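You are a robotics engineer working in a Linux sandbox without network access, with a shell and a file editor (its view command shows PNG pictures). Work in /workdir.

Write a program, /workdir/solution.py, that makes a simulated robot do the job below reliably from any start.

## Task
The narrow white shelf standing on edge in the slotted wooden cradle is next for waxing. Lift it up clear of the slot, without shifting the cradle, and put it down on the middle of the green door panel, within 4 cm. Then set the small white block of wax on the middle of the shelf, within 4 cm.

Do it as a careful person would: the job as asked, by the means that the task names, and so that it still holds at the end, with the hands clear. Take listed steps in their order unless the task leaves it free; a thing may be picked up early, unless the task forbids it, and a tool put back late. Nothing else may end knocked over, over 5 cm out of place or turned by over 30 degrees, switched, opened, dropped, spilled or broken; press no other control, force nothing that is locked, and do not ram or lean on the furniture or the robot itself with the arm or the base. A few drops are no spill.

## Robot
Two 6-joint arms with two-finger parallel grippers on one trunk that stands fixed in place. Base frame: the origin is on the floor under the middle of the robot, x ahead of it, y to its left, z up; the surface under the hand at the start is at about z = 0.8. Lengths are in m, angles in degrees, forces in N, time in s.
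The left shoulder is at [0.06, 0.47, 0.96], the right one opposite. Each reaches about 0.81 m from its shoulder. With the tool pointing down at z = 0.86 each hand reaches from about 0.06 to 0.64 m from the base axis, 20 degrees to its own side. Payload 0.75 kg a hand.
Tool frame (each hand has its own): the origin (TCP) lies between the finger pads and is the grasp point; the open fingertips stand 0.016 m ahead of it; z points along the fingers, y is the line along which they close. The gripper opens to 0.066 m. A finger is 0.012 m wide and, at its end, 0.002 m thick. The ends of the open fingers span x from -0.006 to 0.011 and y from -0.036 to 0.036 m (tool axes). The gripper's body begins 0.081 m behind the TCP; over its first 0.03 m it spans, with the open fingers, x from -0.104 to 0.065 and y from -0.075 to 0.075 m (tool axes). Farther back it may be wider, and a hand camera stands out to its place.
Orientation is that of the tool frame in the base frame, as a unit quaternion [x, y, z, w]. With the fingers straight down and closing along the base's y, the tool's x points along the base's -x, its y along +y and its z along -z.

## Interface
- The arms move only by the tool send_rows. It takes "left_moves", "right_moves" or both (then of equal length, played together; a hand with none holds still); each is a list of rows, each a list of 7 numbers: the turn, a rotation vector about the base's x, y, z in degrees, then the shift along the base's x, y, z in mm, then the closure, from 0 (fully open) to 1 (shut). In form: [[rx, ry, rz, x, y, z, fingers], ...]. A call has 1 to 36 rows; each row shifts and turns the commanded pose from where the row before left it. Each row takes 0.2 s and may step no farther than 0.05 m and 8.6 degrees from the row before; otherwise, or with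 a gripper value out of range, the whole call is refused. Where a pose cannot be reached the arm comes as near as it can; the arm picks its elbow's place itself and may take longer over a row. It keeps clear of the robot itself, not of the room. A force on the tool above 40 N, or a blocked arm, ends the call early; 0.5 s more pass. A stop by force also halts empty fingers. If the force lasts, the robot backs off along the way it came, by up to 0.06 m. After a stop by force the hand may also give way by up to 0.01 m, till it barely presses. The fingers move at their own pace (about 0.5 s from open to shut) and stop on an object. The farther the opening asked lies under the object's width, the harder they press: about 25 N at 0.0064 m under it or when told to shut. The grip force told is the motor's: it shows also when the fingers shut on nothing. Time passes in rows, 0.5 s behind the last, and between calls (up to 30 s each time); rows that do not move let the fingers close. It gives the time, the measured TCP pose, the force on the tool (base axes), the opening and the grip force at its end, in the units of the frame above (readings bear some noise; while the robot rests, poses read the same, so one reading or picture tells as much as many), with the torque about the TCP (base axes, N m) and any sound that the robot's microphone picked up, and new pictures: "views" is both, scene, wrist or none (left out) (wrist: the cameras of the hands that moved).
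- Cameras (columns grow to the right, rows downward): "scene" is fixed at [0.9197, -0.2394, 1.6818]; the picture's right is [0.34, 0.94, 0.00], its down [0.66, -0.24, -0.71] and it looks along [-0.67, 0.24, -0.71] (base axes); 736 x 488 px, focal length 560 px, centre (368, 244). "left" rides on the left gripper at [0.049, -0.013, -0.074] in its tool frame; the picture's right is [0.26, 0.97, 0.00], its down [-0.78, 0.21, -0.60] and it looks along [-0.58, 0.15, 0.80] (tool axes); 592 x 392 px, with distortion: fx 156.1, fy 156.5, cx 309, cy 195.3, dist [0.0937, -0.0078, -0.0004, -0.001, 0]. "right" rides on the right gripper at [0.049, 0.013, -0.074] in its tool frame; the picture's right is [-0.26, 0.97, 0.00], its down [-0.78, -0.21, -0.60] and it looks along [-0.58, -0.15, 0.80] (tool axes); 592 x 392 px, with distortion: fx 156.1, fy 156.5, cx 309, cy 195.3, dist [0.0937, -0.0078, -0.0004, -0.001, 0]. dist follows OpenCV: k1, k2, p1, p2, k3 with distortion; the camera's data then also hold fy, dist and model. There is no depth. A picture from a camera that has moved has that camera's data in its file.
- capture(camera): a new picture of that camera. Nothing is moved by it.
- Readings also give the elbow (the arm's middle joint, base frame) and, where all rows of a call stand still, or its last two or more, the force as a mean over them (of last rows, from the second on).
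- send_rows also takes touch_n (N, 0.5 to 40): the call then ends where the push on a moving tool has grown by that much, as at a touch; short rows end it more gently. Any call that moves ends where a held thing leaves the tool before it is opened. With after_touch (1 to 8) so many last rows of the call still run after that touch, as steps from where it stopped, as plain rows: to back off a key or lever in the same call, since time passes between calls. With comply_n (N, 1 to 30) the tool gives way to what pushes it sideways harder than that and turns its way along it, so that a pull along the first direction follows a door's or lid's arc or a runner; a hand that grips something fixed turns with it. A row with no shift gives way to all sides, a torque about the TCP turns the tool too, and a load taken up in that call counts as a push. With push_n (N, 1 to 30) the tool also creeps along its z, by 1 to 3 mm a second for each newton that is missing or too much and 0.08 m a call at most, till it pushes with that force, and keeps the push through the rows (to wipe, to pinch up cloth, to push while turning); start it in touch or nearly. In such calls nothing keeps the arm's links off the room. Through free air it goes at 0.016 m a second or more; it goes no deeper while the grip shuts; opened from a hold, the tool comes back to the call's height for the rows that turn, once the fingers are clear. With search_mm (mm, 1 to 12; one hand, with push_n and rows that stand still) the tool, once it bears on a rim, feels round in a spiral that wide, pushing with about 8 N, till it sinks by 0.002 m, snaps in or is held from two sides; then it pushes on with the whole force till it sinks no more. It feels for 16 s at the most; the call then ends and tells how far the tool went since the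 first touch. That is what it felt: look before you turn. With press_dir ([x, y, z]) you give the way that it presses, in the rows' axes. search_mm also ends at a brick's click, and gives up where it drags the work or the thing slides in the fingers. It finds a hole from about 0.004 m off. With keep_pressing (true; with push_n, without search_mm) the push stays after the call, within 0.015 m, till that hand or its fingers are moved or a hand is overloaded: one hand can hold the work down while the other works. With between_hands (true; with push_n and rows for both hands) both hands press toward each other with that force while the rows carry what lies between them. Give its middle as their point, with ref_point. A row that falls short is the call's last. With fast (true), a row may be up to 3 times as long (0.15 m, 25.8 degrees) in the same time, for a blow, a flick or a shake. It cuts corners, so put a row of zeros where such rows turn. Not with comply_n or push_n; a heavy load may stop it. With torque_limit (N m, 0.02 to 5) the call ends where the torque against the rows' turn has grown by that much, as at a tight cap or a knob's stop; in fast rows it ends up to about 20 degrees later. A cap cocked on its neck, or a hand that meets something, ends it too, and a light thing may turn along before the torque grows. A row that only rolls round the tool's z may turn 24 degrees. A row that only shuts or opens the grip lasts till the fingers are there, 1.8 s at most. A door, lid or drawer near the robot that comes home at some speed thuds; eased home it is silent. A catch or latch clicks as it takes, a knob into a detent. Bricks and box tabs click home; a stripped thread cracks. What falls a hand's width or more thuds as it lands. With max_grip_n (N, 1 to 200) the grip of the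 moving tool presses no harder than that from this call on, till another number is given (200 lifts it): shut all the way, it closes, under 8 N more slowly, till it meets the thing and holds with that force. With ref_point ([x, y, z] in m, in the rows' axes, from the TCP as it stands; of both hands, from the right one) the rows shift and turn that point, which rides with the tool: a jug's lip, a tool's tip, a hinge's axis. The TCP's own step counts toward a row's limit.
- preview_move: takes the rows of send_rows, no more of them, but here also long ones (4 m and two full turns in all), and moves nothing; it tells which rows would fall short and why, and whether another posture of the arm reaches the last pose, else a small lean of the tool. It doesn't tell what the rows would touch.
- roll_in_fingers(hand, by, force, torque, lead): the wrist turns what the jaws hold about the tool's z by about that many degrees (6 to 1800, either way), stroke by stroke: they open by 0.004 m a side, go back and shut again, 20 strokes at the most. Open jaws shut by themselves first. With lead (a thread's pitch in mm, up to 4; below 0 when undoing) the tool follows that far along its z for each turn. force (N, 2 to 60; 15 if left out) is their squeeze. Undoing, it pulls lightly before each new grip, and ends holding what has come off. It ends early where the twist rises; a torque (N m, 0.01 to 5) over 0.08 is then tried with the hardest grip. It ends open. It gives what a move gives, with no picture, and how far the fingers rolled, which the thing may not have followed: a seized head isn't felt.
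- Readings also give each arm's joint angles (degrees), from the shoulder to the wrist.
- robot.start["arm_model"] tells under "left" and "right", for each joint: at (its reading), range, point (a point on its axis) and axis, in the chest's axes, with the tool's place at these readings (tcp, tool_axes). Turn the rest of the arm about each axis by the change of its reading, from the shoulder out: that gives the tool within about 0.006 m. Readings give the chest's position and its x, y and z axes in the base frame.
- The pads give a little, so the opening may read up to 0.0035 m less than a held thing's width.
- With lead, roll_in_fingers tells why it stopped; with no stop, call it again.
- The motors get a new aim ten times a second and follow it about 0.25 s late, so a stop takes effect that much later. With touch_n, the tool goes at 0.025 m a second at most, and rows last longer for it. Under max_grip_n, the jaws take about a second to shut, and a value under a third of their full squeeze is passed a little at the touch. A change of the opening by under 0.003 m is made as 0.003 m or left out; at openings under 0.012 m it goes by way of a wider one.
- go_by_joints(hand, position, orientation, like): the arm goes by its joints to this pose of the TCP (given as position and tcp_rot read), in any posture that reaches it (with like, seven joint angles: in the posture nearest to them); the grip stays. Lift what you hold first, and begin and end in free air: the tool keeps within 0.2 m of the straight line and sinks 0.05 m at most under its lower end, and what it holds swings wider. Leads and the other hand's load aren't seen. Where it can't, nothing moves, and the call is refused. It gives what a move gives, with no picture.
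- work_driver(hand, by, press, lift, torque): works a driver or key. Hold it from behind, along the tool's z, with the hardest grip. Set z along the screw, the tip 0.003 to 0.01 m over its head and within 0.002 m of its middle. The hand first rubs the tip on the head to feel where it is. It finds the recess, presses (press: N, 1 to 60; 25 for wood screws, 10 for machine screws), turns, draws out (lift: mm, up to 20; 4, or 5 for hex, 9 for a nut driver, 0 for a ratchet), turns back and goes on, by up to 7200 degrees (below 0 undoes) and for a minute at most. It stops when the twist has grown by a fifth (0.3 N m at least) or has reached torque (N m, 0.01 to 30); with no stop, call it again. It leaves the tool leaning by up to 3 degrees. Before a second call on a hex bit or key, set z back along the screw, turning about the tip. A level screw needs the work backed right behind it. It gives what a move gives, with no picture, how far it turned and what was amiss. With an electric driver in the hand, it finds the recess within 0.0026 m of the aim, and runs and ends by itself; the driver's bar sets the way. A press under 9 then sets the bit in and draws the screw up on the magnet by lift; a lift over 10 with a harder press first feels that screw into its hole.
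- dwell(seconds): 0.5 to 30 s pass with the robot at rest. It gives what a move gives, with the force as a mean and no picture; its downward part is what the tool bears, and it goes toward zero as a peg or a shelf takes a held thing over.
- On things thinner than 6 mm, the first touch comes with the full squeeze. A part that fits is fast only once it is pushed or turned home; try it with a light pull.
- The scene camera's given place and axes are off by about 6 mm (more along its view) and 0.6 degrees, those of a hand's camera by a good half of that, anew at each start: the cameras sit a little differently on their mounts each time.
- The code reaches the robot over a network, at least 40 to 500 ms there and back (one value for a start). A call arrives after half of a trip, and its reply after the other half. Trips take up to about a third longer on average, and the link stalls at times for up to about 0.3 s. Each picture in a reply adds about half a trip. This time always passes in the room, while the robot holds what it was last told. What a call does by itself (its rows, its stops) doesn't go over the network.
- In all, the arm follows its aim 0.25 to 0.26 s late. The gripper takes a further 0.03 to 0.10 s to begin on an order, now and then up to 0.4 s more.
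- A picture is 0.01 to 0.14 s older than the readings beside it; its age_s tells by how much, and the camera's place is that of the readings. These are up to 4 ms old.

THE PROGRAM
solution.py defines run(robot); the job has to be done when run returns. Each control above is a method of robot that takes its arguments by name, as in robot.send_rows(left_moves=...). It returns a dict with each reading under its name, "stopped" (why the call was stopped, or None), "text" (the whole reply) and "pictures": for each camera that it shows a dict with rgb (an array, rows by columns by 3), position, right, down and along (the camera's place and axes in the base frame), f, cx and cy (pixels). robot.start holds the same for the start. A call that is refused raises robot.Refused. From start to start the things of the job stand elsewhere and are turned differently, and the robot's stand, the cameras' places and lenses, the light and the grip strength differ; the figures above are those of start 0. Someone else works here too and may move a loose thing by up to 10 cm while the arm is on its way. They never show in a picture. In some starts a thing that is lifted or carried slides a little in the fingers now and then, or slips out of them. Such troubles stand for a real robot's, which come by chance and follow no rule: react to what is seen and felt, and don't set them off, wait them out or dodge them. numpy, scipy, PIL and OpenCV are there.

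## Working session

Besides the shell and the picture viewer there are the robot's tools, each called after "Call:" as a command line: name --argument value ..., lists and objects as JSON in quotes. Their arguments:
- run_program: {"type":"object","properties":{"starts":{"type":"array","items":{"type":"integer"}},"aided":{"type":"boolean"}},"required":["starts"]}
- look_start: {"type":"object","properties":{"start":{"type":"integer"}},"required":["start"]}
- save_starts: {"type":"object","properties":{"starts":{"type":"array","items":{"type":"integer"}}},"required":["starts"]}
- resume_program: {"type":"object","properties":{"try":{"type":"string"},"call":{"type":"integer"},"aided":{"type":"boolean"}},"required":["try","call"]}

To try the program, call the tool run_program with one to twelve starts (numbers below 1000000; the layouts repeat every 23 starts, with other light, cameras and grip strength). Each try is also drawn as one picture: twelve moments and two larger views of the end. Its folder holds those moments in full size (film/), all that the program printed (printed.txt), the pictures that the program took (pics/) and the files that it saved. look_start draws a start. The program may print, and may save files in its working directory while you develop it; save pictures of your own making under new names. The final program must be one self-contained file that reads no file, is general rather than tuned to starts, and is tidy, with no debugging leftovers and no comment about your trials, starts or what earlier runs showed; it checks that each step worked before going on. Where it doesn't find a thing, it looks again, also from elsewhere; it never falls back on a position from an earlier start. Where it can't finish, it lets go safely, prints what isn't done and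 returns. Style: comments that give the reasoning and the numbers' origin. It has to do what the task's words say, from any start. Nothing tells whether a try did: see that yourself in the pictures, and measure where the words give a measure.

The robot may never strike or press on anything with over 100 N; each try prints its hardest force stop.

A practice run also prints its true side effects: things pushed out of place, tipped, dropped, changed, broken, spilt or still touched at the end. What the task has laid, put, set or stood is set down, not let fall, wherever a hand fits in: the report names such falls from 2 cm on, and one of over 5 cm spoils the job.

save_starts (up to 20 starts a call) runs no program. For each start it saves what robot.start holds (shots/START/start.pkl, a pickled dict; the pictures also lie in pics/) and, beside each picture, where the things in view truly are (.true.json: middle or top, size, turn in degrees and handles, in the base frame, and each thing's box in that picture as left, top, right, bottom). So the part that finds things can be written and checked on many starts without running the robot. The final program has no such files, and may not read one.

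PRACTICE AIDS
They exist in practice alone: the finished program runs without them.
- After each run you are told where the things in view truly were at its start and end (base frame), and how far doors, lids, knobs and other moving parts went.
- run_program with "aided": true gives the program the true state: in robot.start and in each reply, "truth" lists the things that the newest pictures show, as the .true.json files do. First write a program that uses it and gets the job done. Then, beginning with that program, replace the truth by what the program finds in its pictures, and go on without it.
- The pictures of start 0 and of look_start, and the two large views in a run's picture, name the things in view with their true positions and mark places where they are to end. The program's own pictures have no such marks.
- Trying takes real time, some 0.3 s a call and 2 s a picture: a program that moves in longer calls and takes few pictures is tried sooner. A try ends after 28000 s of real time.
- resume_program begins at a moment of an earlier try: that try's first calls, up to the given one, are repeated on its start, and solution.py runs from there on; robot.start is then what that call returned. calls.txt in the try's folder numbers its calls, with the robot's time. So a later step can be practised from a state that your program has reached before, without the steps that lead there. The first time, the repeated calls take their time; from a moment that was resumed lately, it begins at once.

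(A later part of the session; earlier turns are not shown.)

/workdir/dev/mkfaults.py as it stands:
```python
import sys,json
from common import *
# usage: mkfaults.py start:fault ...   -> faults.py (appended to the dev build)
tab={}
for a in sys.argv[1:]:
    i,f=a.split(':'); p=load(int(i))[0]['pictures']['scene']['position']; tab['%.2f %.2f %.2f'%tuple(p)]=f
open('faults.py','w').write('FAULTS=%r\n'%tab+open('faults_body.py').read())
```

```bash
cd /workdir && cat dev/build.sh dev/tail.py; ls dev; ls runs | tail -30
```

```text
cd /workdir/dev; cat main.py tail.py > ../solution.py
if [ $# -gt 0 ]; then python3 mkfaults.py "$@" && cat faults.py >> ../solution.py; fi
python3 -c "import ast;ast.parse(open('/workdir/solution.py').read())"


# ======== development harness
import pickle, sys, time, traceback
_out = []
TRACE = ()
def _fmt(x):
    if isinstance(x, Box):
        tilt = np.degrees(np.arcsin(np.clip(x.axes[2, :2], -1, 1)))
        return "<%.3f %.3f %.3f y%.1f t%.1f,%.1f>" % (*x.centre, x.yaw, *tilt)
    if isinstance(x, np.ndarray): return "[" + " ".join("%.1f" % v for v in x.ravel()) + "]"
    if isinstance(x, (float, np.floating)): return "%.4g" % x
    if isinstance(x, (list, tuple)): return "(" + ", ".join(map(_fmt, x)) + ")"
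    return str(x)
def note(*things):
    _out.append(" ".join(map(_fmt, things)))
class _Proxy:
    def __init__(s, robot):
        s.r = robot; s.start = robot.start; s.Refused = robot.Refused; s.log = [("start", robot.start)]; s.n = 0; s.th = {}
    def _call(s, name, kw):
        f = sys._getframe(2); names = []
        while f and len(names) < 12: names.append(f.f_code.co_name); f = f.f_back
        tag = next((n for n in names if n not in ("send", "follow", "move", "travel", "grip", "look", "views", "creep", "scene", "go")), "")
        if name == "send_rows" and tag in TRACE: kw["views"] = "scene"
        r = getattr(s.r, name)(**kw); s.n += 1; s.log.append((tag, dict(r, call=kw)))
        if r.get("stopped"): note("  !! STOP", s.n, tag, r["stopped"])
        if r.get("pictures") and "truth" in r:
            new = {t["name"]: (*t["centre"], t.get("yaw"), t.get("tilt")) for t in r["truth"] if t["name"] in ("narrow shelf", "small door", "wax block", "edging cradle") and "centre" in t}
            ch = {k: v for k, v in new.items() if s.th.get(k) != v}; s.th.update(new)
            if ch: _out.append("      T%d %s" % (s.n, " ".join("%s%s" % (k.split()[k != "wax block"], list(v)) for k, v in ch.items())))
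        if name == "send_rows":
            h = "left" if "left_moves" in kw else "right"
            _out.append("        #%d %s %s t%.0f p%s w%.4f F%s" % (s.n, tag, h, r["t"], r[h + "_position"], r[h + "_width"], r[h + "_contact_force"]))
        return r
    def __getattr__(s, name): return lambda **kw: s._call(name, kw)
_run = run
def run(robot):
    p = _Proxy(robot)
    try: _run(p)
    except Exception:
        note(traceback.format_exc()); print("EXCEPTION")
    finally:
        open("my.txt", "w").write("\n".join(_out) + "\n"); pickle.dump(p.log, open("log.pkl", "wb"))
build.sh
col.py
common.py
exp1.py
exp2.py
exp3.py
faults.py
faults_body.py
kin.py
main.py
main_pre.py
main_v1.py
main_v2.py
main_v3.py
main_v4.py
mkfaults.py
replay.py
show.py
summ.py
t1.py
t10.py
t11.py
t12.py
t13.py
t14.py
t15.py
t16.py
t17.py
t18.py
t19.py
t2.py
t20.py
t21.py
t22.py
t23.py
t24.py
t25.py
t26.py
t27.py
t28.py
t29.py
t3.py
t30.py
t31.py
t32.py
t33.py
t34.py
t35.py
t36.py
t37.py
t38.py
t4.py
t5.py
t6.py
t7.py
t8.py
t9.py
tail.py
vis.py
014_start37
014_start38
014_start39
015_start35
015_start65
015_start67
015_start68
015_start71
015_start72
015_start74
015_start75
015_start78
015_start81
015_start82
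015_start83
016_start35
016_start56
016_start72
017_start101
017_start104
017_start35
017_start58
017_start84
017_start85
017_start86
017_start87
017_start88
017_start89
017_start90
017_start95
```

```bash
cd /workdir && sed -n 420,800p dev/main.py
```

```text
        tries.append((score - 0.001 * pitch ** 2, drift.value, found, score))   # small angles are likelier
    _, value, found, score = max(tries, key=lambda one: one[0])
    drift.set(value)
    return found, score


def around(point, radius):
    return point[:2] - radius, point[:2] + radius


def track(views, box, hidden_by=(), least=0.5):
    """The box as it was, unless the views show it clearly better elsewhere: things get moved by 10 cm."""
    needed = max(1.25 * likeness(views, box, hidden_by), least)
    if needed > 0.9:
        return box
    found, score = find(views, box, around(box.centre, 0.12), 0.012, np.arange(-48, 49, 6), hidden_by)
    note("track", box, needed / 1.25, found, score)
    return found if score > needed else box


# ---------------------------------------------------------------- the arms

SHOULDER = {"left": np.array([0.06, 0.47, 0.96]), "right": np.array([0.06, -0.47, 0.96])}
# From the arm model: the links, and the wrist's distance behind the TCP. The arm is straight at
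# 0.606 m from shoulder to wrist; REACH leaves room for corrections.
UPPER_ARM, FOREARM, HAND, REACH = 0.306, 0.3, 0.2, 0.58
# From the gripper's data: its widest opening, a finger's width, and how far the tips stand ahead of the TCP.
OPENING, FINGERTIP, TIP_AHEAD = 0.066, 0.012, 0.016
# On the way down the joints' friction alone reads as up to 9 N upward; more is a thing beneath.
BEARING = 11.0
# Points on the outside of the open gripper (tool axes). Each part runs between two rectangles
# (least x, most x, half width in y, z): the fingers, their rail, the housing and camera, the wrist.
HULL = np.array([[x, side * y, z] for ends in [
    ((-0.006, 0.011, 0.036, 0.016), (-0.025, 0.02, 0.075, -0.081)),
    ((-0.025, 0.02, 0.075, -0.081), (-0.025, 0.02, 0.075, -0.111)),
    ((-0.104, 0.065, 0.035, -0.081), (-0.104, 0.065, 0.035, -0.15)),
    ((-0.05, 0.05, 0.05, -0.111), (-0.05, 0.05, 0.05, -0.2))]
    for *xs, y, z in np.linspace(*ends, 8) for x in xs for side in (-1, 1)])


class Unfinished(Exception):
    """The job can't go on."""


def posture_cost(name, position, axes):
    """0 for an easy pose; 1 for each centimetre out of reach and for each 10 degrees of awkward wrist."""
    arm = position - HAND * axes[:, 2] - SHOULDER[name]
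    span = np.linalg.norm(arm)
    # The elbow is up, so the forearm dips below the line from shoulder to wrist.
    dip = np.arccos(min(1.0, (FOREARM ** 2 + span ** 2 - UPPER_ARM ** 2) / (2 * FOREARM * span)))
    forearm = turn(bearing(arm) * UP) @ turn([0, np.degrees(np.arccos(arm[2] / span) + dip), 0])
    x, y, z = (forearm.T @ axes).T
    bend = np.degrees(np.arccos(np.clip(z[2], -1, 1)))
    roll = max(abs(bearing(z)), abs(bearing([-x[2], y[2]])))
    # The wrist's two rolls end at 175 degrees, and with a straight wrist they spin for the smallest turn.
    return max(0.0, span - REACH) / 0.01 + max(0.0, 20 - bend) / 10 + max(0.0, roll - 145) / 10


def clearance(position, axes, obstacles):
    return min(box.distance(position + HULL @ axes.T).min() for box in obstacles)


def pointing(direction, tilt):
    """Tool axes with the fingers tilted from straight down toward a compass direction, closing
    across it, and the camera behind them."""
    return turn(direction * UP) @ turn([0, 180 - tilt, 0])


def link(start, end):
    """A box round one of the arm's links."""
    along = (end - start) / np.linalg.norm(end - start)
    side = heading(bearing(along) + 90)
    return Box((start + end) / 2, np.column_stack([along, side, np.cross(along, side)]), [FOREARM + 0.06, 0.07, 0.07])


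class Hand:
    """One arm. Poses are true ones, as far as its drift is known."""

    def __init__(self, robot, name):
        self.robot, self.name = robot, name
        self.closure = 0.0
        self.forget_drift()
        self.read(robot.start)

    def forget_drift(self):
        """The drift holds only near the posture where it was seen."""
        self.drift = Drift(4, 3.5)

    def read(self, reply):
        self.told = np.array(reply[self.name + "_position"]), Rotation.from_quat(reply[self.name + "_tcp_rot"]).as_matrix()
        self.elbow = np.array(reply[self.name + "_elbow"])
        self.width = reply[self.name + "_width"]
        self.upthrust = reply[self.name + "_contact_force"][2]
        self.stopped = reply["stopped"]

    @property
    def pose(self):
        return self.told[0] + self.drift.shift, self.drift.twist @ self.told[1]

    @property
    def bulk(self):
        """Boxes round the fingers, the gripper's body, the housing that stands out from it, and the two links."""
        position, axes = self.told
        return [Box(position + axes @ [0, 0, -0.035], axes, [0.04, self.width + 0.04, 0.11]),
                Box(position + axes @ [0.01, 0, -0.15], axes, [0.11, 0.14, 0.15]),
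                Box(position + axes @ [-0.085, 0, -0.125], axes, [0.09, 0.07, 0.09]),
                link(position - HAND * axes[:, 2], self.elbow), link(self.elbow, SHOULDER[self.name])]

    def send(self, rows, **options):
        for first in range(0, len(rows), 36):
            part = [[float(value) for value in row] for row in rows[first:first + 36]]
            self.read(self.robot.send_rows(**{self.name + "_moves": part}, **options))
            if self.stopped:
                break

    def follow(self, poses, pace, **options):
        """Goes through the poses in straight lines at pace m a row; a degree counts as 5 mm."""
        rows, (here, facing) = [], self.pose
        for position, axes in poses:
            shift, twist = position - here, self.drift.twist.T @ rotvec(axes @ facing.T)
            count = int(max(np.linalg.norm(shift), 0.005 * np.linalg.norm(twist)) / pace) + 1
            rows += [[*twist / count, *shift * 1000 / count, self.closure]] * count
            here, facing = position, axes
        self.send(rows, **options)

    def miss(self, position, axes):
        """How far the hand is from a pose; a degree counts as 2 mm, as at the foot of a held shelf."""
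        here, facing = self.pose
        return max(np.linalg.norm(position - here), 0.002 * np.linalg.norm(rotvec(axes @ facing.T)))

    def move(self, position, axes, pace=0.03, within=0.01, tries=4):
        """The soft joints leave the hand up to 3 cm short, so what is missing is sent again."""
        for _ in range(tries):
            self.follow([(position, axes)], pace)
            if self.stopped or self.miss(position, axes) < within:
                break
        return self.miss(position, axes)

    def creep(self, position, axes, stride, within=0.003, slack=0.02):
        """Goes along a straight line near things. A joint that has to turn back starts some degrees late,
        which would swing the hand by centimetres; so each short step is aimed anew from where the hand is.
        In the last slack of the way it also ends where the hand bears on something."""
        start = self.pose[0]
        length = np.linalg.norm(position - start) + 1e-9
        way, done = (position - start) / length, 0.0
        for _ in range(int(1.5 * length / stride) + 6):
            self.follow([(start + min(done + stride, length) * way, axes)], 0.008)
            before, done = done, (self.pose[0] - start) @ way
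            bears = self.upthrust > BEARING and done - before < stride / 2 and length - done < slack
            if self.stopped or bears or self.miss(position, axes) < within:
                break
        return self.miss(position, axes)

    def travel(self, position, axes):
        """A long move through free air. Friction alone can stop it by force, so it is tried twice."""
        self.forget_drift()
        if self.move(position, axes) > 0.03 and self.move(position, axes) > 0.03:
            raise Unfinished(f"the {self.name} arm did not get to its place ({self.stopped or 'out of reach'})")

    def grip(self, width, rows=1):
        """Takes the fingers to this width (0: shut with full force), the more slowly the more rows."""
        start = 1 - self.width / OPENING if width > 0 else 1.0
        self.closure = 1 - width / OPENING
        steps = np.linspace(np.clip(start, 0, 1), self.closure, rows + 1)[1:]
        self.send([[0] * 6 + [closure] for closure in steps])

    def holds(self, width):
        """The pads give, so the opening reads up to 3.5 mm under the thing's width."""
        return self.closure == 1 and width - 0.006 < self.width < width + 0.004

    def look(self, screens=()):
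        return View(self.robot.capture(camera=self.name)["pictures"][self.name], self.drift, screens, self.told)


# ---------------------------------------------------------------- plans

# The shelf is taken by its faces at the middle of its upper edge, DEPTH down. The hand leans
# LEAN along the shelf, which brings the wrist nearer to the shoulder when the shelf is laid.
DEPTH, LEAN = 0.025, 25
SHELF_GRIP = np.array([0, BOARD.size[1] / 2 - DEPTH, 0]), turn([0, 0, -LEAN]) @ turn([90, 0, 0])
# The shelf's foot is set on the door with the shelf SLOPE from level: as flat as the gripper's
# body allows. The lower finger then lets its raised edge down.
# As that finger opens it takes the shelf SKID ahead with it.
SLOPE, SKID = 35, 0.02


def carried(box, grip):
    """The pose of a hand that has the box in this grip (its pose in the box's axes)."""
    return box.centre + box.axes @ grip[0], box.axes @ grip[1]


def held(box, grip, pose):
    """The box in this grip of a hand at this pose."""
    axes = pose[1] @ grip[1].T
    return box.at(pose[0] - axes @ grip[0], axes)


def grip_of(box, pose):
    return box.axes.T @ (pose[0] - box.centre), box.axes.T @ pose[1]


def gap_to_plate(box):
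    return box.centre[0] - box.extent[0] - PLATE.centre[0] - PLATE.extent[0]


def place_on(door, yaw):
    """Where the shelf is to lie: on the door's middle, or up to 18 mm beyond if a corner would come near the plate."""
    shelf = BOARD.at(door.centre + UP * (door.size[2] + BOARD.size[2]) / 2, turn(yaw * UP))
    shelf.centre[0] += np.clip(0.03 - gap_to_plate(shelf), 0, 0.018)
    return shelf


class Laying:
    """One way to lay the shelf on the door. Its foot points along ahead; side is +1 or -1 as the
    hand leans to the left or the right of that, and it swerves that way by swerve as it draws back."""

    def __init__(self, door, direction, side, swerve):
        self.choice = direction, side, swerve
        self.ahead, along = heading(direction), heading(direction + 90 * side)
        self.aside = swerve * along
        self.flat = place_on(door, direction + 90)
        # Where it is let go: turned up about the far lower edge.
        foot = self.flat.centre + self.ahead * BOARD.size[1] / 2 - UP * BOARD.size[2] / 2
        raise_it = turn(SLOPE * np.cross(UP, self.ahead))
        axes = np.column_stack([along, -self.ahead, np.cross(along, -self.ahead)])
        self.sloped = BOARD.at(foot + raise_it @ (self.flat.centre - foot) - SKID * self.ahead, raise_it @ axes)

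    def way_out(self, position, grip=SHELF_GRIP):
        """From where the fingers open: down till the lower one is 5 mm over the door, then back and a
        little up. They start higher if the shelf has slid in them; half of what shows of that is drift."""
        higher = self.sloped.axes[2] @ (grip[0] - SHELF_GRIP[0])
        low = position - (0.016 + higher / 2) * UP
        return low, low - 0.05 * self.ahead + self.aside + 0.006 * UP

    def cost(self, door, cradle):
        """The light cradle gives way to any touch, so it gets more room than the plate."""
        position, axes = carried(self.sloped, SHELF_GRIP)
        stations = [position + 0.05 * UP, position, *self.way_out(position)]
        cramped = sum(max(0.0, room - min(clearance(station, axes, boxes) for station in stations))
                      for room, boxes in ((0.01, [PLATE]), (0.025, cradle)))
        return (max(posture_cost("left", station, axes) for station in stations) + cramped / 0.01
                + max(0.0, 0.018 - gap_to_plate(self.flat)) / 0.005 + apart(self.flat.centre, door.centre) / 0.03
                + abs(wrap(self.flat.yaw - door.yaw, 180)) / 30 + np.linalg.norm(self.aside) / 0.08)


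def plan_laying(door, cradle):
    """The shelf goes in line with the door, or as nearly as the left arm can. Its foot points away
    from the shoulder, and the hand turns by less than a half turn from where it takes the shelf."""
    away = bearing(door.centre - SHOULDER["left"])
    directions = door.yaw + 90 + np.arange(0, 360, 5)
    ways = [Laying(door, direction, side, swerve) for direction in directions if abs(wrap(direction - away)) < 80
            for side in (1, -1) if abs(wrap(direction + 90 * side - 90)) < 115 for swerve in (0, 0.02)]
    return min(ways, key=lambda way: way.cost(door, cradle))


def wax_grip_point(wax):
    """Level with its top if it lies flat, which leaves the fingertips 8 mm over the ground."""
    return wax.centre + UP * (max(0.024, wax.size[2] - 0.01) - wax.size[2] / 2)


def outward(name, position, tilt):
    """The easiest tool axes with this tilt: pointing away from the shoulder."""
    return pointing(bearing(position - SHOULDER[name]), tilt)


def easiest_hand(positions):
    """The hand that reaches all these positions with the least tilt, and its axes."""
    _, name, tilt = min((max(posture_cost(name, p, outward(name, positions[0], tilt)) for p in positions) + tilt / 40, name, tilt)
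                        for name in SHOULDER for tilt in range(0, 45, 5))
    return name, outward(name, positions[0], tilt)


def plan_wax(wax, goal, obstacles, failed):
    """The hand, the direction and tilt of its fingers, and whether it reaches over the goal too.
    The same tilt serves to take and to set down, so that the wax stays level.
    failed lists hands and directions that were tried on the wax where it lies now."""
    position, over_goal = wax_grip_point(wax), goal + 0.085 * UP
    plans = []
    for name, quarter, tilt in itertools.product(SHOULDER, range(4), range(0, 45, 5)):
        direction = wax.yaw + 90 * quarter
        swivel = abs(wrap(direction - bearing(position - SHOULDER[name])))
        if swivel > 120:
            continue
        axes = pointing(direction, tilt)
        taking = max(posture_cost(name, position + lift * UP, axes) for lift in (0, 0.06))
        setting = posture_cost(name, over_goal, outward(name, goal, tilt))
        reaches = setting < 0.5
        cramped = max(0.0, 0.015 - clearance(position, axes, obstacles)) / 0.003
        # Across its narrow side the fingers have 13 mm to spare, across the wide one 8 mm.
        cost = 2 * taking + cramped + (setting if reaches else 3) + tilt / 40 + 0.5 * (quarter % 2) + swivel / 200
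        cost += sum(name == hand and abs(wrap(direction - tried)) < 45 for hand, tried in failed)
        plans.append((cost, name, direction, tilt, reaches))
    return min(plans)[1:]


# ---------------------------------------------------------------- the job

# Where the hands wait, at least 14 cm over the tallest thing: ahead of the shoulder, or swung in over the plate.
CLEAR_Z = 1.1
RESTS = {"left": np.array([[0.3, 0.46, CLEAR_Z], [0.14, 0.3, CLEAR_Z]]),
         "right": np.array([[0.3, -0.46, CLEAR_Z], [0.14, -0.3, CLEAR_Z]])}
# Places from which they overlook the table; past its fingers a camera sees a strip 25 cm deep.
OVERLOOKS = [("left", np.array([0.28, 0.22, 1.07])), ("right", np.array([0.28, -0.12, 1.07])),
             ("left", np.array([0.42, 0.15, 1.07]))]
# The task allows 4 cm. What is measured as more than CENTRED off is put right, which leaves room
# for the error of the measurement and for a shift when the wax is set down.
ALLOWED, CENTRED = 0.04, 0.027


def find_held_shelf(views, expected):
    """The hand's drift and sliding in the fingers shift and turn it by more than one fit reaches."""
    guesses = [expected.at(expected.centre + expected.axes @ shift, expected.axes @ turn(angle * UP))
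               for shift, angle in [([0, 0, 0], 0), ([0.025, 0, 0], 0), ([-0.025, 0, 0], 0), ([0, 0.02, 0], 0),
                                    ([0, -0.02, 0], 0), ([0, 0, 0], 12), ([0, 0, 0], -12)]]
    boards = [fit(views, [guess], [IN_HAND], WIDE[1:])[0] for guess in guesses]
    note("   guesses", [likeness(views, board) for board in boards])
    return max(((board, likeness(views, board)) for board in boards), key=lambda pair: pair[1])


class Job:
    def __init__(self, robot):
        self.robot = robot
        self.hands = {name: Hand(robot, name) for name in SHOULDER}
        self.left, self.right = self.hands.values()
        self.scene_drift = Drift(6, 0.6)
        self.watching = False   # whether the right hand is at its lookout over the door
        self.door = None
        self.cradle = []
        self.shelf = None       # once it lies on the door
        self.wax = None         # as last seen, while it is not in a hand
        self.grips = []         # where and how a hand has gone for the wax

    # ---- looking

    def scene(self, reply=None):
        reply = reply or self.robot.capture(camera="scene")
        return View(reply["pictures"]["scene"], self.scene_drift, self.left.bulk + self.right.bulk)

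    def views(self):
        return [self.scene(), self.right.look(self.left.bulk)] if self.watching else [self.scene()]

    def go(self, hand, position, axes):
        self.watching &= hand is not self.right
        hand.travel(position, axes)

    def rest(self, hand):
        """Takes the hand to the resting place that is farther from the scene camera's line of sight."""
        camera = self.robot.start["pictures"]["scene"]
        position = max(RESTS[hand.name], key=lambda p: np.linalg.norm(np.cross(p - camera["position"], camera["along"])))
        self.go(hand, position, outward(hand.name, position, 0))

    def watch(self):
        """Gives fresh views of the door. The right hand looks from beside and above, clear of its own
        fingers and of the shelf's way; on arriving, it learns its drift from the door and what is on it."""
        if self.watching:
            return self.views()
        position = self.door.centre + [0.05, -0.22, 0.27]
        z = self.door.centre - [0.03, 0, 0] - position
        y = np.cross(z, [-1, 0, 0])
        axes = np.column_stack([np.cross(y, z), y, z])
        self.right.travel(position, axes / np.linalg.norm(axes, axis=0))
        self.watching = True
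        views = self.views()
        boards = [track(views[:1], self.shelf)] if self.shelf else []
        self.door = track(views[:1], self.door, boards)
        if self.scene_drift.settled:
            fit(views, [self.door, *boards], [FIXED] + [ON_TABLE] * len(boards), WIDE)
        else:
            # The two cameras first disagree by up to 2 cm, enough to take one edge for another.
            # So each finds the door by itself, and only then do they share out the difference.
            door, = fit(views[1:], [self.door], [ON_TABLE], WIDE)
            self.scene_drift.set(np.concatenate([(door.centre - self.door.centre) * 1000, np.zeros(3)]))
            self.door, = fit(views, [door], [ON_TABLE], NARROW[2:] * 2)
        note("watch", self.door, [likeness([v], self.door, boards) for v in views], self.scene_drift.value, self.right.drift.value)
        for view in views:
            view.drift.settle()
        return views

    def locate(self, name, finder, views):
        """Gives what finder finds in the views. Failing that, it looks again with the hands out of
        the way, and then from above with each of them."""
```

```bash
cd /workdir && sed -n 800,1170p dev/main.py
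```

```text
        the way, and then from above with each of them."""
        found = finder(views)
        if not found:
            for hand in self.hands.values():
                self.rest(hand)
            found = finder([self.scene()])
        for side, position in OVERLOOKS:
            if not found:
                hand = self.hands[side]
                self.go(hand, position, pointing(0, 10))
                found = finder([hand.look()]) or finder([self.scene()])
                self.rest(hand)
        if not found:
            raise Unfinished(f"the {name} can't be found")
        return found

    @staticmethod
    def find_door(views):
        door, score = find(views, DOOR, BENCH, 0.015, np.arange(0, 180, 6))
        note("door", door, score)
        return door if score > 0.4 else None

    @staticmethod
    def find_standing_shelf(views):
        # Its faces take on the colour of the wood round them, so only about half its edges show.
        shelf, score = find(views, STANDING, BENCH, 0.01, np.arange(0, 180, 4))
        note("shelf", shelf, score)
        return shelf if score > 0.33 else None

    def find_lying_shelf(self, views):
        fit(views, [self.door], [FIXED], WIDE)   # a view from a new place learns its drift
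        shelf, score = find(views, place_on(self.door, 0), around(self.door.centre, 0.13), 0.012, np.arange(0, 180, 5))
        note("flat", shelf, score)
        return shelf if score > 0.5 else None

    # ---- the shelf

    def take_shelf(self, shelf, behind):
        """Lines the left hand up with the shelf and grips it. The light cradle would follow any error, so
        the hand looks three times on its way down, first from behind the grip by this much. All looks are
        fitted together, and what differs from the scene camera's finding is mostly the hand's drift."""
        hand, cradle = self.left, cradle_of(shelf)
        position, axes = carried(shelf, SHELF_GRIP)
        hand.travel(position + 0.13 * UP + behind * shelf.axes[:, 0], axes)
        if apart(track([self.scene()], shelf, least=0.35).centre, shelf.centre) > 0.03:
            return False
        # A hand tells the shelf's lengthwise place less well than the scene camera, so it searches across it.
        window = around(shelf.centre, np.abs(shelf.axes[:2]) @ [0.001, 0, 0.05])
        views = [hand.look()]
        seen, score = find_anew(views, shelf, window, 0.004, np.arange(-10, 11, 2), cradle, spread=SIDEWAYS)
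        note("wrist shelf", seen, score)
        if score < 0.3:
            return False
        seen, = fit(views, [shelf], [IN_SLOT], NARROW[1:], cradle, starts=[seen])
        for height, least in ((0.06, 0.4), (0.012, 0.12)):   # close by, the strip's edges are dim and blurred
            position, axes = carried(seen, SHELF_GRIP)
            miss = hand.move(position + height * UP, axes, 0.02, 0.003, 6)
            views.append(hand.look())
            seen, = fit(views, [shelf], [IN_SLOT], WIDE, cradle, starts=[seen])
            score = likeness(views[-1:], seen, cradle)
            note("near shelf", seen, score, miss, hand.drift.value)
            if miss > 0.008 or score < least:
                return False
        self.cradle = cradle
        position, axes = carried(seen, SHELF_GRIP)
        miss = hand.move(position, axes, 0.01, 0.0012, 6)
        note("at shelf", miss, (hand.pose[0] - position) * 1000)
        if miss > 0.01 or abs((hand.pose[0] - position) @ seen.axes[:, 2]) > 0.004:
            return False
        hand.grip(0)
        return hand.holds(BOARD.size[2])

    def lift_shelf(self):
        """Draws the shelf straight up out of the slot, which is 42 mm deep, and then higher."""
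        hand = self.left
        position, axes = hand.pose
        miss = hand.creep(position + 0.06 * UP, axes, 0.007, 0.006)
        note("lift", miss)
        if not hand.holds(BOARD.size[2]):
            return False
        if miss > 0.015:
            raise Unfinished("the shelf is stuck in its slot")
        hand.move(position + 0.12 * UP, axes, 0.015, 0.015)
        return hand.holds(BOARD.size[2])

    def carry_shelf(self, way, grip):
        """Takes the shelf to 7 cm over the door. It turns about the vertical and about its length
        alone, so that neither end dips."""
        hand = self.left
        hand.forget_drift()
        for _ in range(3):   # friction alone can stop a long move by force
            start, facing = hand.pose
            end, axes = carried(way.sloped, grip)
            end = end + 0.07 * UP
            swing = wrap(way.sloped.yaw - held(BOARD, grip, hand.pose).yaw) * UP
            roll = rotvec(turn(-swing) @ axes @ facing.T)
            hand.follow([(start + s * (end - start), turn(s * swing) @ turn(s * roll) @ facing)
                         for s in (0.25, 0.5, 0.75, 1)], 0.02)
            if not hand.holds(BOARD.size[2]):
                return False
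            if hand.miss(end, axes) < 0.02:
                break
        if hand.miss(end, axes) > 0.04:
            raise Unfinished("the left arm did not get the shelf over the door panel")
        return True

    def lower_shelf(self):
        """Carries the held shelf to the door and lays it down. Twice on the way down it measures
        where the shelf hangs, which takes in the hand's drift and any sliding in the fingers."""
        hand, grip = self.left, SHELF_GRIP
        way, heights = None, []
        for _ in range(8):
            if not heights:
                way, heights = plan_laying(self.door, self.cradle), [0.02, -0.003]
                if not self.carry_shelf(way, grip):
                    return False
            views = self.views()
            board, score = find_held_shelf(views, held(BOARD, grip, hand.pose))
            if score > 0.4:
                grip = grip_of(board, hand.pose)
            door, self.door = self.door, track(views, self.door, [board])
            note("held", self.door, board, score, likeness(views, self.door, [board]), grip[0] * 1000, rotvec(grip[1] @ SHELF_GRIP[1].T))
            if apart(door.centre, self.door.centre) > 0.015:
                heights = []
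                continue
            way = Laying(self.door, *way.choice)
            position, axes = carried(way.sloped, grip)
            miss = hand.creep(position + heights.pop(0) * UP, axes, 0.015, 0.004)
            note("lower", miss)
            if not hand.holds(BOARD.size[2]):
                return False
            if not heights:
                break
        else:
            raise Unfinished("the door panel does not stay in one place")
        self.release_shelf(*way.way_out(hand.pose[0], grip))
        return True

    def release_shelf(self, low, out):
        """Opened slowly, the lower finger stays under the shelf and lets it down gently."""
        hand = self.left
        hand.grip(OPENING, rows=12)
        axes = hand.pose[1]
        hand.creep(low, axes, 0.01, 0.004)
        for rise in (0, 0.006, 0.012):   # a finger that rubs on the door sticks there
            if hand.creep(out + rise * UP, axes, 0.012, 0.004, 0) < 0.012:
                break
        hand.move(out + 0.14 * UP, axes, within=0.03)
        self.rest(hand)

    def back_off(self, hand):
        """Opens the fingers, draws them back the way they point, and goes up and away."""
        if hand.closure:
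            hand.grip(OPENING)
        position, axes = hand.pose
        position = position - 0.04 * axes[:, 2] + 0.01 * UP
        hand.creep(position, axes, 0.02, 0.015)
        hand.move(position + 0.07 * UP, axes, within=0.03)
        self.rest(hand)

    def lay_shelf(self):
        views = self.watch()
        # From above its near end the strip shows in full against the wood; a new try looks from elsewhere.
        for behind in (0.15, 0.1, 0.05, 0.15, 0.1):
            shelf = self.locate("shelf", self.find_standing_shelf, views)
            if not self.watching:
                self.watch()
            if self.take_shelf(shelf, behind) and self.lift_shelf() and self.lower_shelf():
                return
            self.back_off(self.left)
            views = self.watch()
            # A shelf that slipped out is back in its slot, or lies on the door.
            if self.find_lying_shelf(views):
                return
        raise Unfinished("the shelf could not be carried to the door panel")

    def measure_shelf(self):
        """Finds the shelf lying on the door, and the door under it. Gives the views."""
        views = self.watch()
        self.shelf = self.locate("shelf on the door panel", self.find_lying_shelf, views)
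        self.door = track(views, self.door, [self.shelf])
        note("measured", self.door, self.shelf, apart(self.door.centre, self.shelf.centre), likeness(views, self.door, [self.shelf]))
        return views

    def push_shelf(self):
        """Slides the shelf toward its place, lengthwise or across, whichever is farther off. The shut
        fingertips push 7 mm over the door, on the middle of its side or as near to that as the wax allows."""
        shelf = self.shelf
        off = (place_on(self.door, shelf.yaw).centre - shelf.centre) @ shelf.axes[:, :2]
        k = np.abs(off).argmax()
        way = np.sign(off[k]) * shelf.axes[:, k]
        starts = [shelf.centre - (shelf.size[k] / 2 + FINGERTIP / 2 + 0.02) * way + aside * shelf.axes[:, 1 - k]
                  for aside in (0, 0.015, -0.015, 0.03, -0.03)]
        start = max(starts, key=lambda point: min(self.wax.distance(point), 0.018)) if self.wax else starts[0]
        end = start + (0.02 + abs(off[k])) * way
        name, axes = easiest_hand([start + 0.08 * UP, end])
        start, end = (tip - 0.001 * UP - TIP_AHEAD * axes[:, 2] for tip in (start, end))
        hand = self.hands[name]
        self.go(hand, start + 0.07 * UP, axes)
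        views = [hand.look()]
        fit(views, [self.door, shelf], [FIXED, FIXED], WIDE)
        note("draw", name, likeness(views, shelf), hand.drift.value)
        hand.grip(0)
        if hand.creep(start, axes, 0.015, slack=0.04) < 0.006:
            miss = hand.creep(end, axes, 0.01, slack=0)
            note("pushed", miss)
            hand.creep(end - 0.012 * way, axes, 0.012, 0.005, 0)
        hand.creep(hand.pose[0] + 0.04 * UP, axes, 0.02, 0.015)
        self.back_off(hand)

    # ---- the wax

    def find_wax(self, views):
        """The wax on the shelf, else on the door or the table. Once dropped it may lie on any side."""
        shelf, door = self.shelf, self.door
        fit(views, [shelf], [FIXED], WIDE)
        for view in views:
            view.mark_plain(shelf)
        # The hands reach 0.64 m from the base; the white pots stand beyond that.
        grounds = [(shelf.top, "plain", 0.2, lambda c: shelf.covers(c, -0.01)),
                   (TABLE_Z, "white", 0.55, lambda c: ~door.covers(c, 0.01) & ~shelf.covers(c, 0.015) & (np.hypot(*c.T[:2]) < 0.64)),
                   (door.top, "white", 0.45, lambda c: door.covers(c, 0.01) & ~shelf.covers(c, 0.015))]
        for height, colour, least, allowed in grounds:
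            found = []
            for order, handicap in (([0, 1, 2], 0), ([0, 2, 1], 0.08), ([1, 2, 0], 0.08)):
                box = Box([0, 0, height + WAX_SIZE[order[2]] / 2], LEVEL, WAX_SIZE[order], colour)
                wax, score = find(views, box, BENCH, 0.006, np.arange(0, 180, 15), [shelf, *self.cradle[:1]], allowed)
                found.append((score - handicap, wax))
            note("wax", colour, found)
            score, wax = max(found, key=lambda pair: pair[0])
            if score > least:
                return wax
        return None

    def take_wax(self, hand, wax, direction, tilt):
        """Nears the wax along the fingers, where the camera keeps it in view, and grips it. Gives how high
        the hand reads over the wax's foot, or None where the wax is no longer there or slips out."""
        swivel, views = direction - wax.yaw, []

        def grip_pose(back):
            axes = pointing(wax.yaw + swivel, tilt)
            return wax_grip_point(wax) - back * axes[:, 2], axes

        # How far back the hand looks, how far off the wax may then be, and the least likeness.
        for back, leeway, least in ((0.11, 0.04, 0.4), (0.06, 0.02, 0.35), (0.03, 0.012, 0.3)):
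            if not views:
                self.go(hand, *grip_pose(back))
            elif hand.creep(*grip_pose(back), 0.025, 0.004, 0) > 0.012:
                return None
            views.append(hand.look())
            finder = find_anew if len(views) == 1 else find
            if wax.colour == "plain":   # here the shelf tells the drift, and the edges are fainter
                fit(views, [self.shelf], [FIXED], WIDE)
                views[-1].mark_plain(self.shelf)
                finder, least = find, 0.6 * least
            wax, score = finder(views[-1:], wax, around(wax.centre, leeway), leeway / 10, np.arange(-20, 21, 5), self.cradle)
            note("wrist wax", back, wax, score)
            if score < least:
                return None
            if len(views) > 1:
                wax, = fit(views, [wax], [ON_TABLE], WIDE[2:], self.cradle)
            note("   fitted", wax, likeness(views[-1:], wax), hand.drift.value)
        miss = hand.creep(*grip_pose(0), 0.012)
        note("at wax", miss)
        if miss > 0.01:
            return None
        hand.grip(0)
        width = wax.size[0 if abs(wrap(swivel, 180)) > 45 else 1] + 0.002
        if not hand.holds(width):
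            return None
        self.wax, (position, axes) = None, hand.pose
        height = hand.told[0][2] - wax.top + wax.size[2]
        hand.creep(position + 0.02 * UP, axes, 0.01, 0.008)
        hand.move(position + 0.11 * UP, axes, 0.02, 0.02)
        return height if hand.holds(width) else None

    @staticmethod
    def set_down_wax(hand, position, tilt):
        """position is the TCP's. The fingers open only when the wax stands."""
        axes, width = outward(hand.name, position, tilt), hand.width
        hand.travel(position + 0.085 * UP, axes)
        for height, stride in ((0.025, 0.025), (-0.002, 0.01)):
            if hand.holds(width):
                miss = hand.creep(position + height * UP, axes, stride, 0.004)
                note("set", miss, hand.upthrust)
        if hand.holds(width) and miss > 0.02:
            raise Unfinished("the wax could not be lowered to its place")

    def handover_place(self, hand, wax, tilt, obstacles):
        """A free place on the table for the other hand to take the wax from: as near to the shelf as
        this hand gets, and between the wax and the door, where the table is known to be."""
        places = [np.array([x, y, TABLE_Z]) for x in np.linspace(wax.centre[0], self.door.centre[0], 5)
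                  for y in np.linspace(wax.centre[1], self.door.centre[1], 30)]
        for place in sorted(places, key=lambda p: apart(p, self.shelf.centre)):
            axes = outward(hand.name, place, tilt)
            if (min(box.distance(place) for box in obstacles) > 0.06 and clearance(place + 0.024 * UP, axes, obstacles) > 0.015
                    and posture_cost(hand.name, place + 0.085 * UP, axes) < 0.5):
                return place
        raise Unfinished("neither arm reaches both the wax and the shelf")

    def move_wax(self):
        wax, goal = self.wax, np.array([*self.shelf.centre[:2], self.shelf.top])
        obstacles = [PLATE, *self.cradle] + [box for box in (self.door, self.shelf) if box.top > wax.top - wax.size[2] + 0.005]
        failed = [grip for place, grip in self.grips if apart(place, wax.centre) < 0.015]
        name, direction, tilt, reaches = plan_wax(wax, goal, obstacles, failed)
        self.grips.append((wax.centre, (name, direction)))
        note("plan", name, direction, tilt, reaches)
        hand = self.hands[name]
        if not reaches:
            goal = self.handover_place(hand, wax, tilt, obstacles)
        height = self.take_wax(hand, wax, direction, tilt)
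        if height is not None:
            self.set_down_wax(hand, goal + height * UP, tilt)
        self.back_off(hand)

    # ---- the whole

    def shelf_within(self, distance):
        return self.shelf is not None and apart(self.shelf.centre, self.door.centre) < distance

    def shelf_placed(self):
        return self.shelf_within(CENTRED) or apart(self.shelf.centre, place_on(self.door, self.shelf.yaw).centre) < 0.014

    def wax_within(self, distance):
        return self.wax is not None and self.wax.colour == "plain" and apart(self.wax.centre, self.shelf.centre) < distance

    def do(self):
        self.door = self.locate("door panel", self.find_door, [self.scene(self.robot.start)])
        self.lay_shelf()
        pushes, grips = 4, 7
        while True:   # each round first checks what the one before has done
            views = self.measure_shelf()
            if pushes and not self.shelf_placed():
                pushes -= 1
                self.wax = self.find_wax(views)
                self.push_shelf()
                continue
            if not self.shelf_within(ALLOWED):
                raise Unfinished("the shelf could not be pushed to the middle of the door panel")
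            self.wax = self.locate("wax", self.find_wax, views)
            if self.wax_within(CENTRED) or not grips:
                return
            grips -= 1
            self.move_wax()

    def let_go(self):
        """Lowers what a hand still holds till it bears on something, opens slowly and clears away."""
        for hand in self.hands.values():
            position, axes = hand.pose
            if hand.closure and hand.width > 0.008:
                hand.creep(np.array([*position[:2], TABLE_Z + 0.02]), axes, 0.008, slack=1.0)
                hand.grip(OPENING, rows=12)
            if hand.pose[0][2] < CLEAR_Z - 0.06:
                self.back_off(hand)


def note(*things):
    pass


def run(robot):
    job = Job(robot)
    for step in (job.do, job.let_go):
        try:
            step()
        except (Unfinished, robot.Refused) as reason:
            print(f"Stopped: {reason}.")
    if not job.shelf_within(ALLOWED):
        print("Not done: laying the shelf on the middle of the door panel.")
    if not job.wax_within(ALLOWED):
        print("Not done: setting the wax on the middle of the shelf.")
```

```bash
cd /workdir && cat dev/t37.py | head -60; cat dev/t31.py | head -50; cat dev/common.py | head -40
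cat > solution.py <<'EOF'
import pickle
def run(robot):
    out = [robot.start]
    out.append(robot.send_rows(left_moves=[[0, 0, 0, 0, 0, 0, 1.0]], views="wrist"))
    out.append(robot.send_rows(left_moves=[[0, 0, 0, 0, 0, 0, 0.0]], views="wrist"))
    pickle.dump(out, open("tips.pkl", "wb"))
EOF
```

```text
from common import *
from main import *
import sys,re,glob,os
from multiprocessing import Pool
ys=np.arange(-.05,.0501,.0005)
def one(run):
    try: P=[x for x in logpics(run) if x[0]=='take_shelf' and x[1]=='left']
    except Exception: return None
    if len(P)!=3: return None
    txt=open(f'/workdir/runs/{run}/my.txt').read()
    cs=[eval(m) for m in re.findall(r'^\s+T\d+ .*cradle\[(.*?)\]',txt,re.M)]
    if not cs: return None
    G=[]
    for tag,c,p,th,last in P:
        pos=np.array(last['left_position']);A=Rotation.from_quat(last['left_tcp_rot']).as_matrix()
        v=View(p,Drift(1,1),(),(pos,A))
        x,y=np.meshgrid(np.arange(-.018,.0181,.001),ys,indexing='ij')
        G.append(sample(v.light,v.pixels(pos+np.stack([x,y,np.full_like(x,.016)],-1)@A.T)))
    return run,(cs[-1][0]-cs[0][0])*1000,np.array(G)
if __name__=='__main__':
    runs=[os.path.basename(r) for r in sorted(glob.glob('/workdir/runs/0*')) if os.path.basename(r)>='009']
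    R=[r for r in Pool(8).map(one,runs) if r]
    pickle.dump(R,open('/tmp/gaps.pkl','wb')); print(len(R))
    ims=[np.clip((np.vstack([*G,G.max(0)])+2.2)*100,0,255).astype(np.uint8) for _,_,G in R[-30:]]
    montage([cv2.resize(i,None,fx=1.4,fy=1.6) for i in ims],'/tmp/a.png',5,['%s %+.0f'%(r[0][4:],r[1]) for r in R[-30:]])
import sys,re,os,numpy as np
for run in sys.argv[1:]:
    L=open(run+'/my.txt').read().split('\n'); o=[]; tag=''; c0=None
    for l in L:
        m=re.match(r'\s+#(\d+) (\w+)',l)
        if m: tag=m.group(2)
        m=re.search(r'^\s+T(\d+) .*cradle\[(.*?)\]',l)
        if m:
            c=np.array(eval(m.group(2))[:4],float)
            if c0 is None: c0=c; continue
            o.append('T%s(%s) %+.0f %+.0f %+.0f°'%(m.group(1),tag,*((c-c0)[:2]*1000),(c-c0)[3]))
    s=int(run.split('start')[1])
    print(os.path.basename(run),'L%d'%(s%23),' | '.join(o))
import json,pickle,numpy as np,cv2
def load(i):
    s=pickle.load(open(f'/workdir/shots/{i}/start.pkl','rb'))
    th={}
    for c in ('scene','left','right'):
        for t in json.load(open(f'/workdir/shots/{i}/pics/000_{c}.true.json'))['things']: th.setdefault(t['name'],t)
    return s,th
def ray(p,u,v):
    d=p['along']+p['right']*(u-p['cx'])/p['f']+p['down']*(v-p['cy'])/p['f']
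    return p['position'],d/np.linalg.norm(d)
def tri(obs):
    A=np.zeros((3,3));b=np.zeros(3)
    for i,u,v in obs:
        o,d=ray(load(i)[0]['pictures']['scene'],u,v)
        M=np.eye(3)-np.outer(d,d);A+=M;b+=M@o
    return np.linalg.solve(A,b)
def logpics(run):
    log=pickle.load(open(f'/workdir/runs/{run}/log.pkl','rb'))
    out=[];th={};last=None
    for tag,r in log:
        for t in r.get('truth',[]): th[t['name']]=t
        if 'left_position' in r: last=r
        for c,p in r.get('pictures',{}).items(): out.append((tag,c,p,dict(th),last))
    return out
def montage(ims,path,cols=3,labels=None):
    h=max(i.shape[0] for i in ims);w=max(i.shape[1] for i in ims)
    M=np.zeros((h*((len(ims)+cols-1)//cols),w*cols,3),np.uint8)
    for k,i in enumerate(ims):
        i=np.ascontiguousarray(i).copy()
        if i.ndim==2: i=np.dstack([i]*3)
        if labels: cv2.putText(i,str(labels[k]),(4,16),0,.55,(255,0,0),2)
        M[k//cols*h:k//cols*h+i.shape[0],k%cols*w:k%cols*w+i.shape[1]]=i
    cv2.imwrite(path,M[...,::-1])
```

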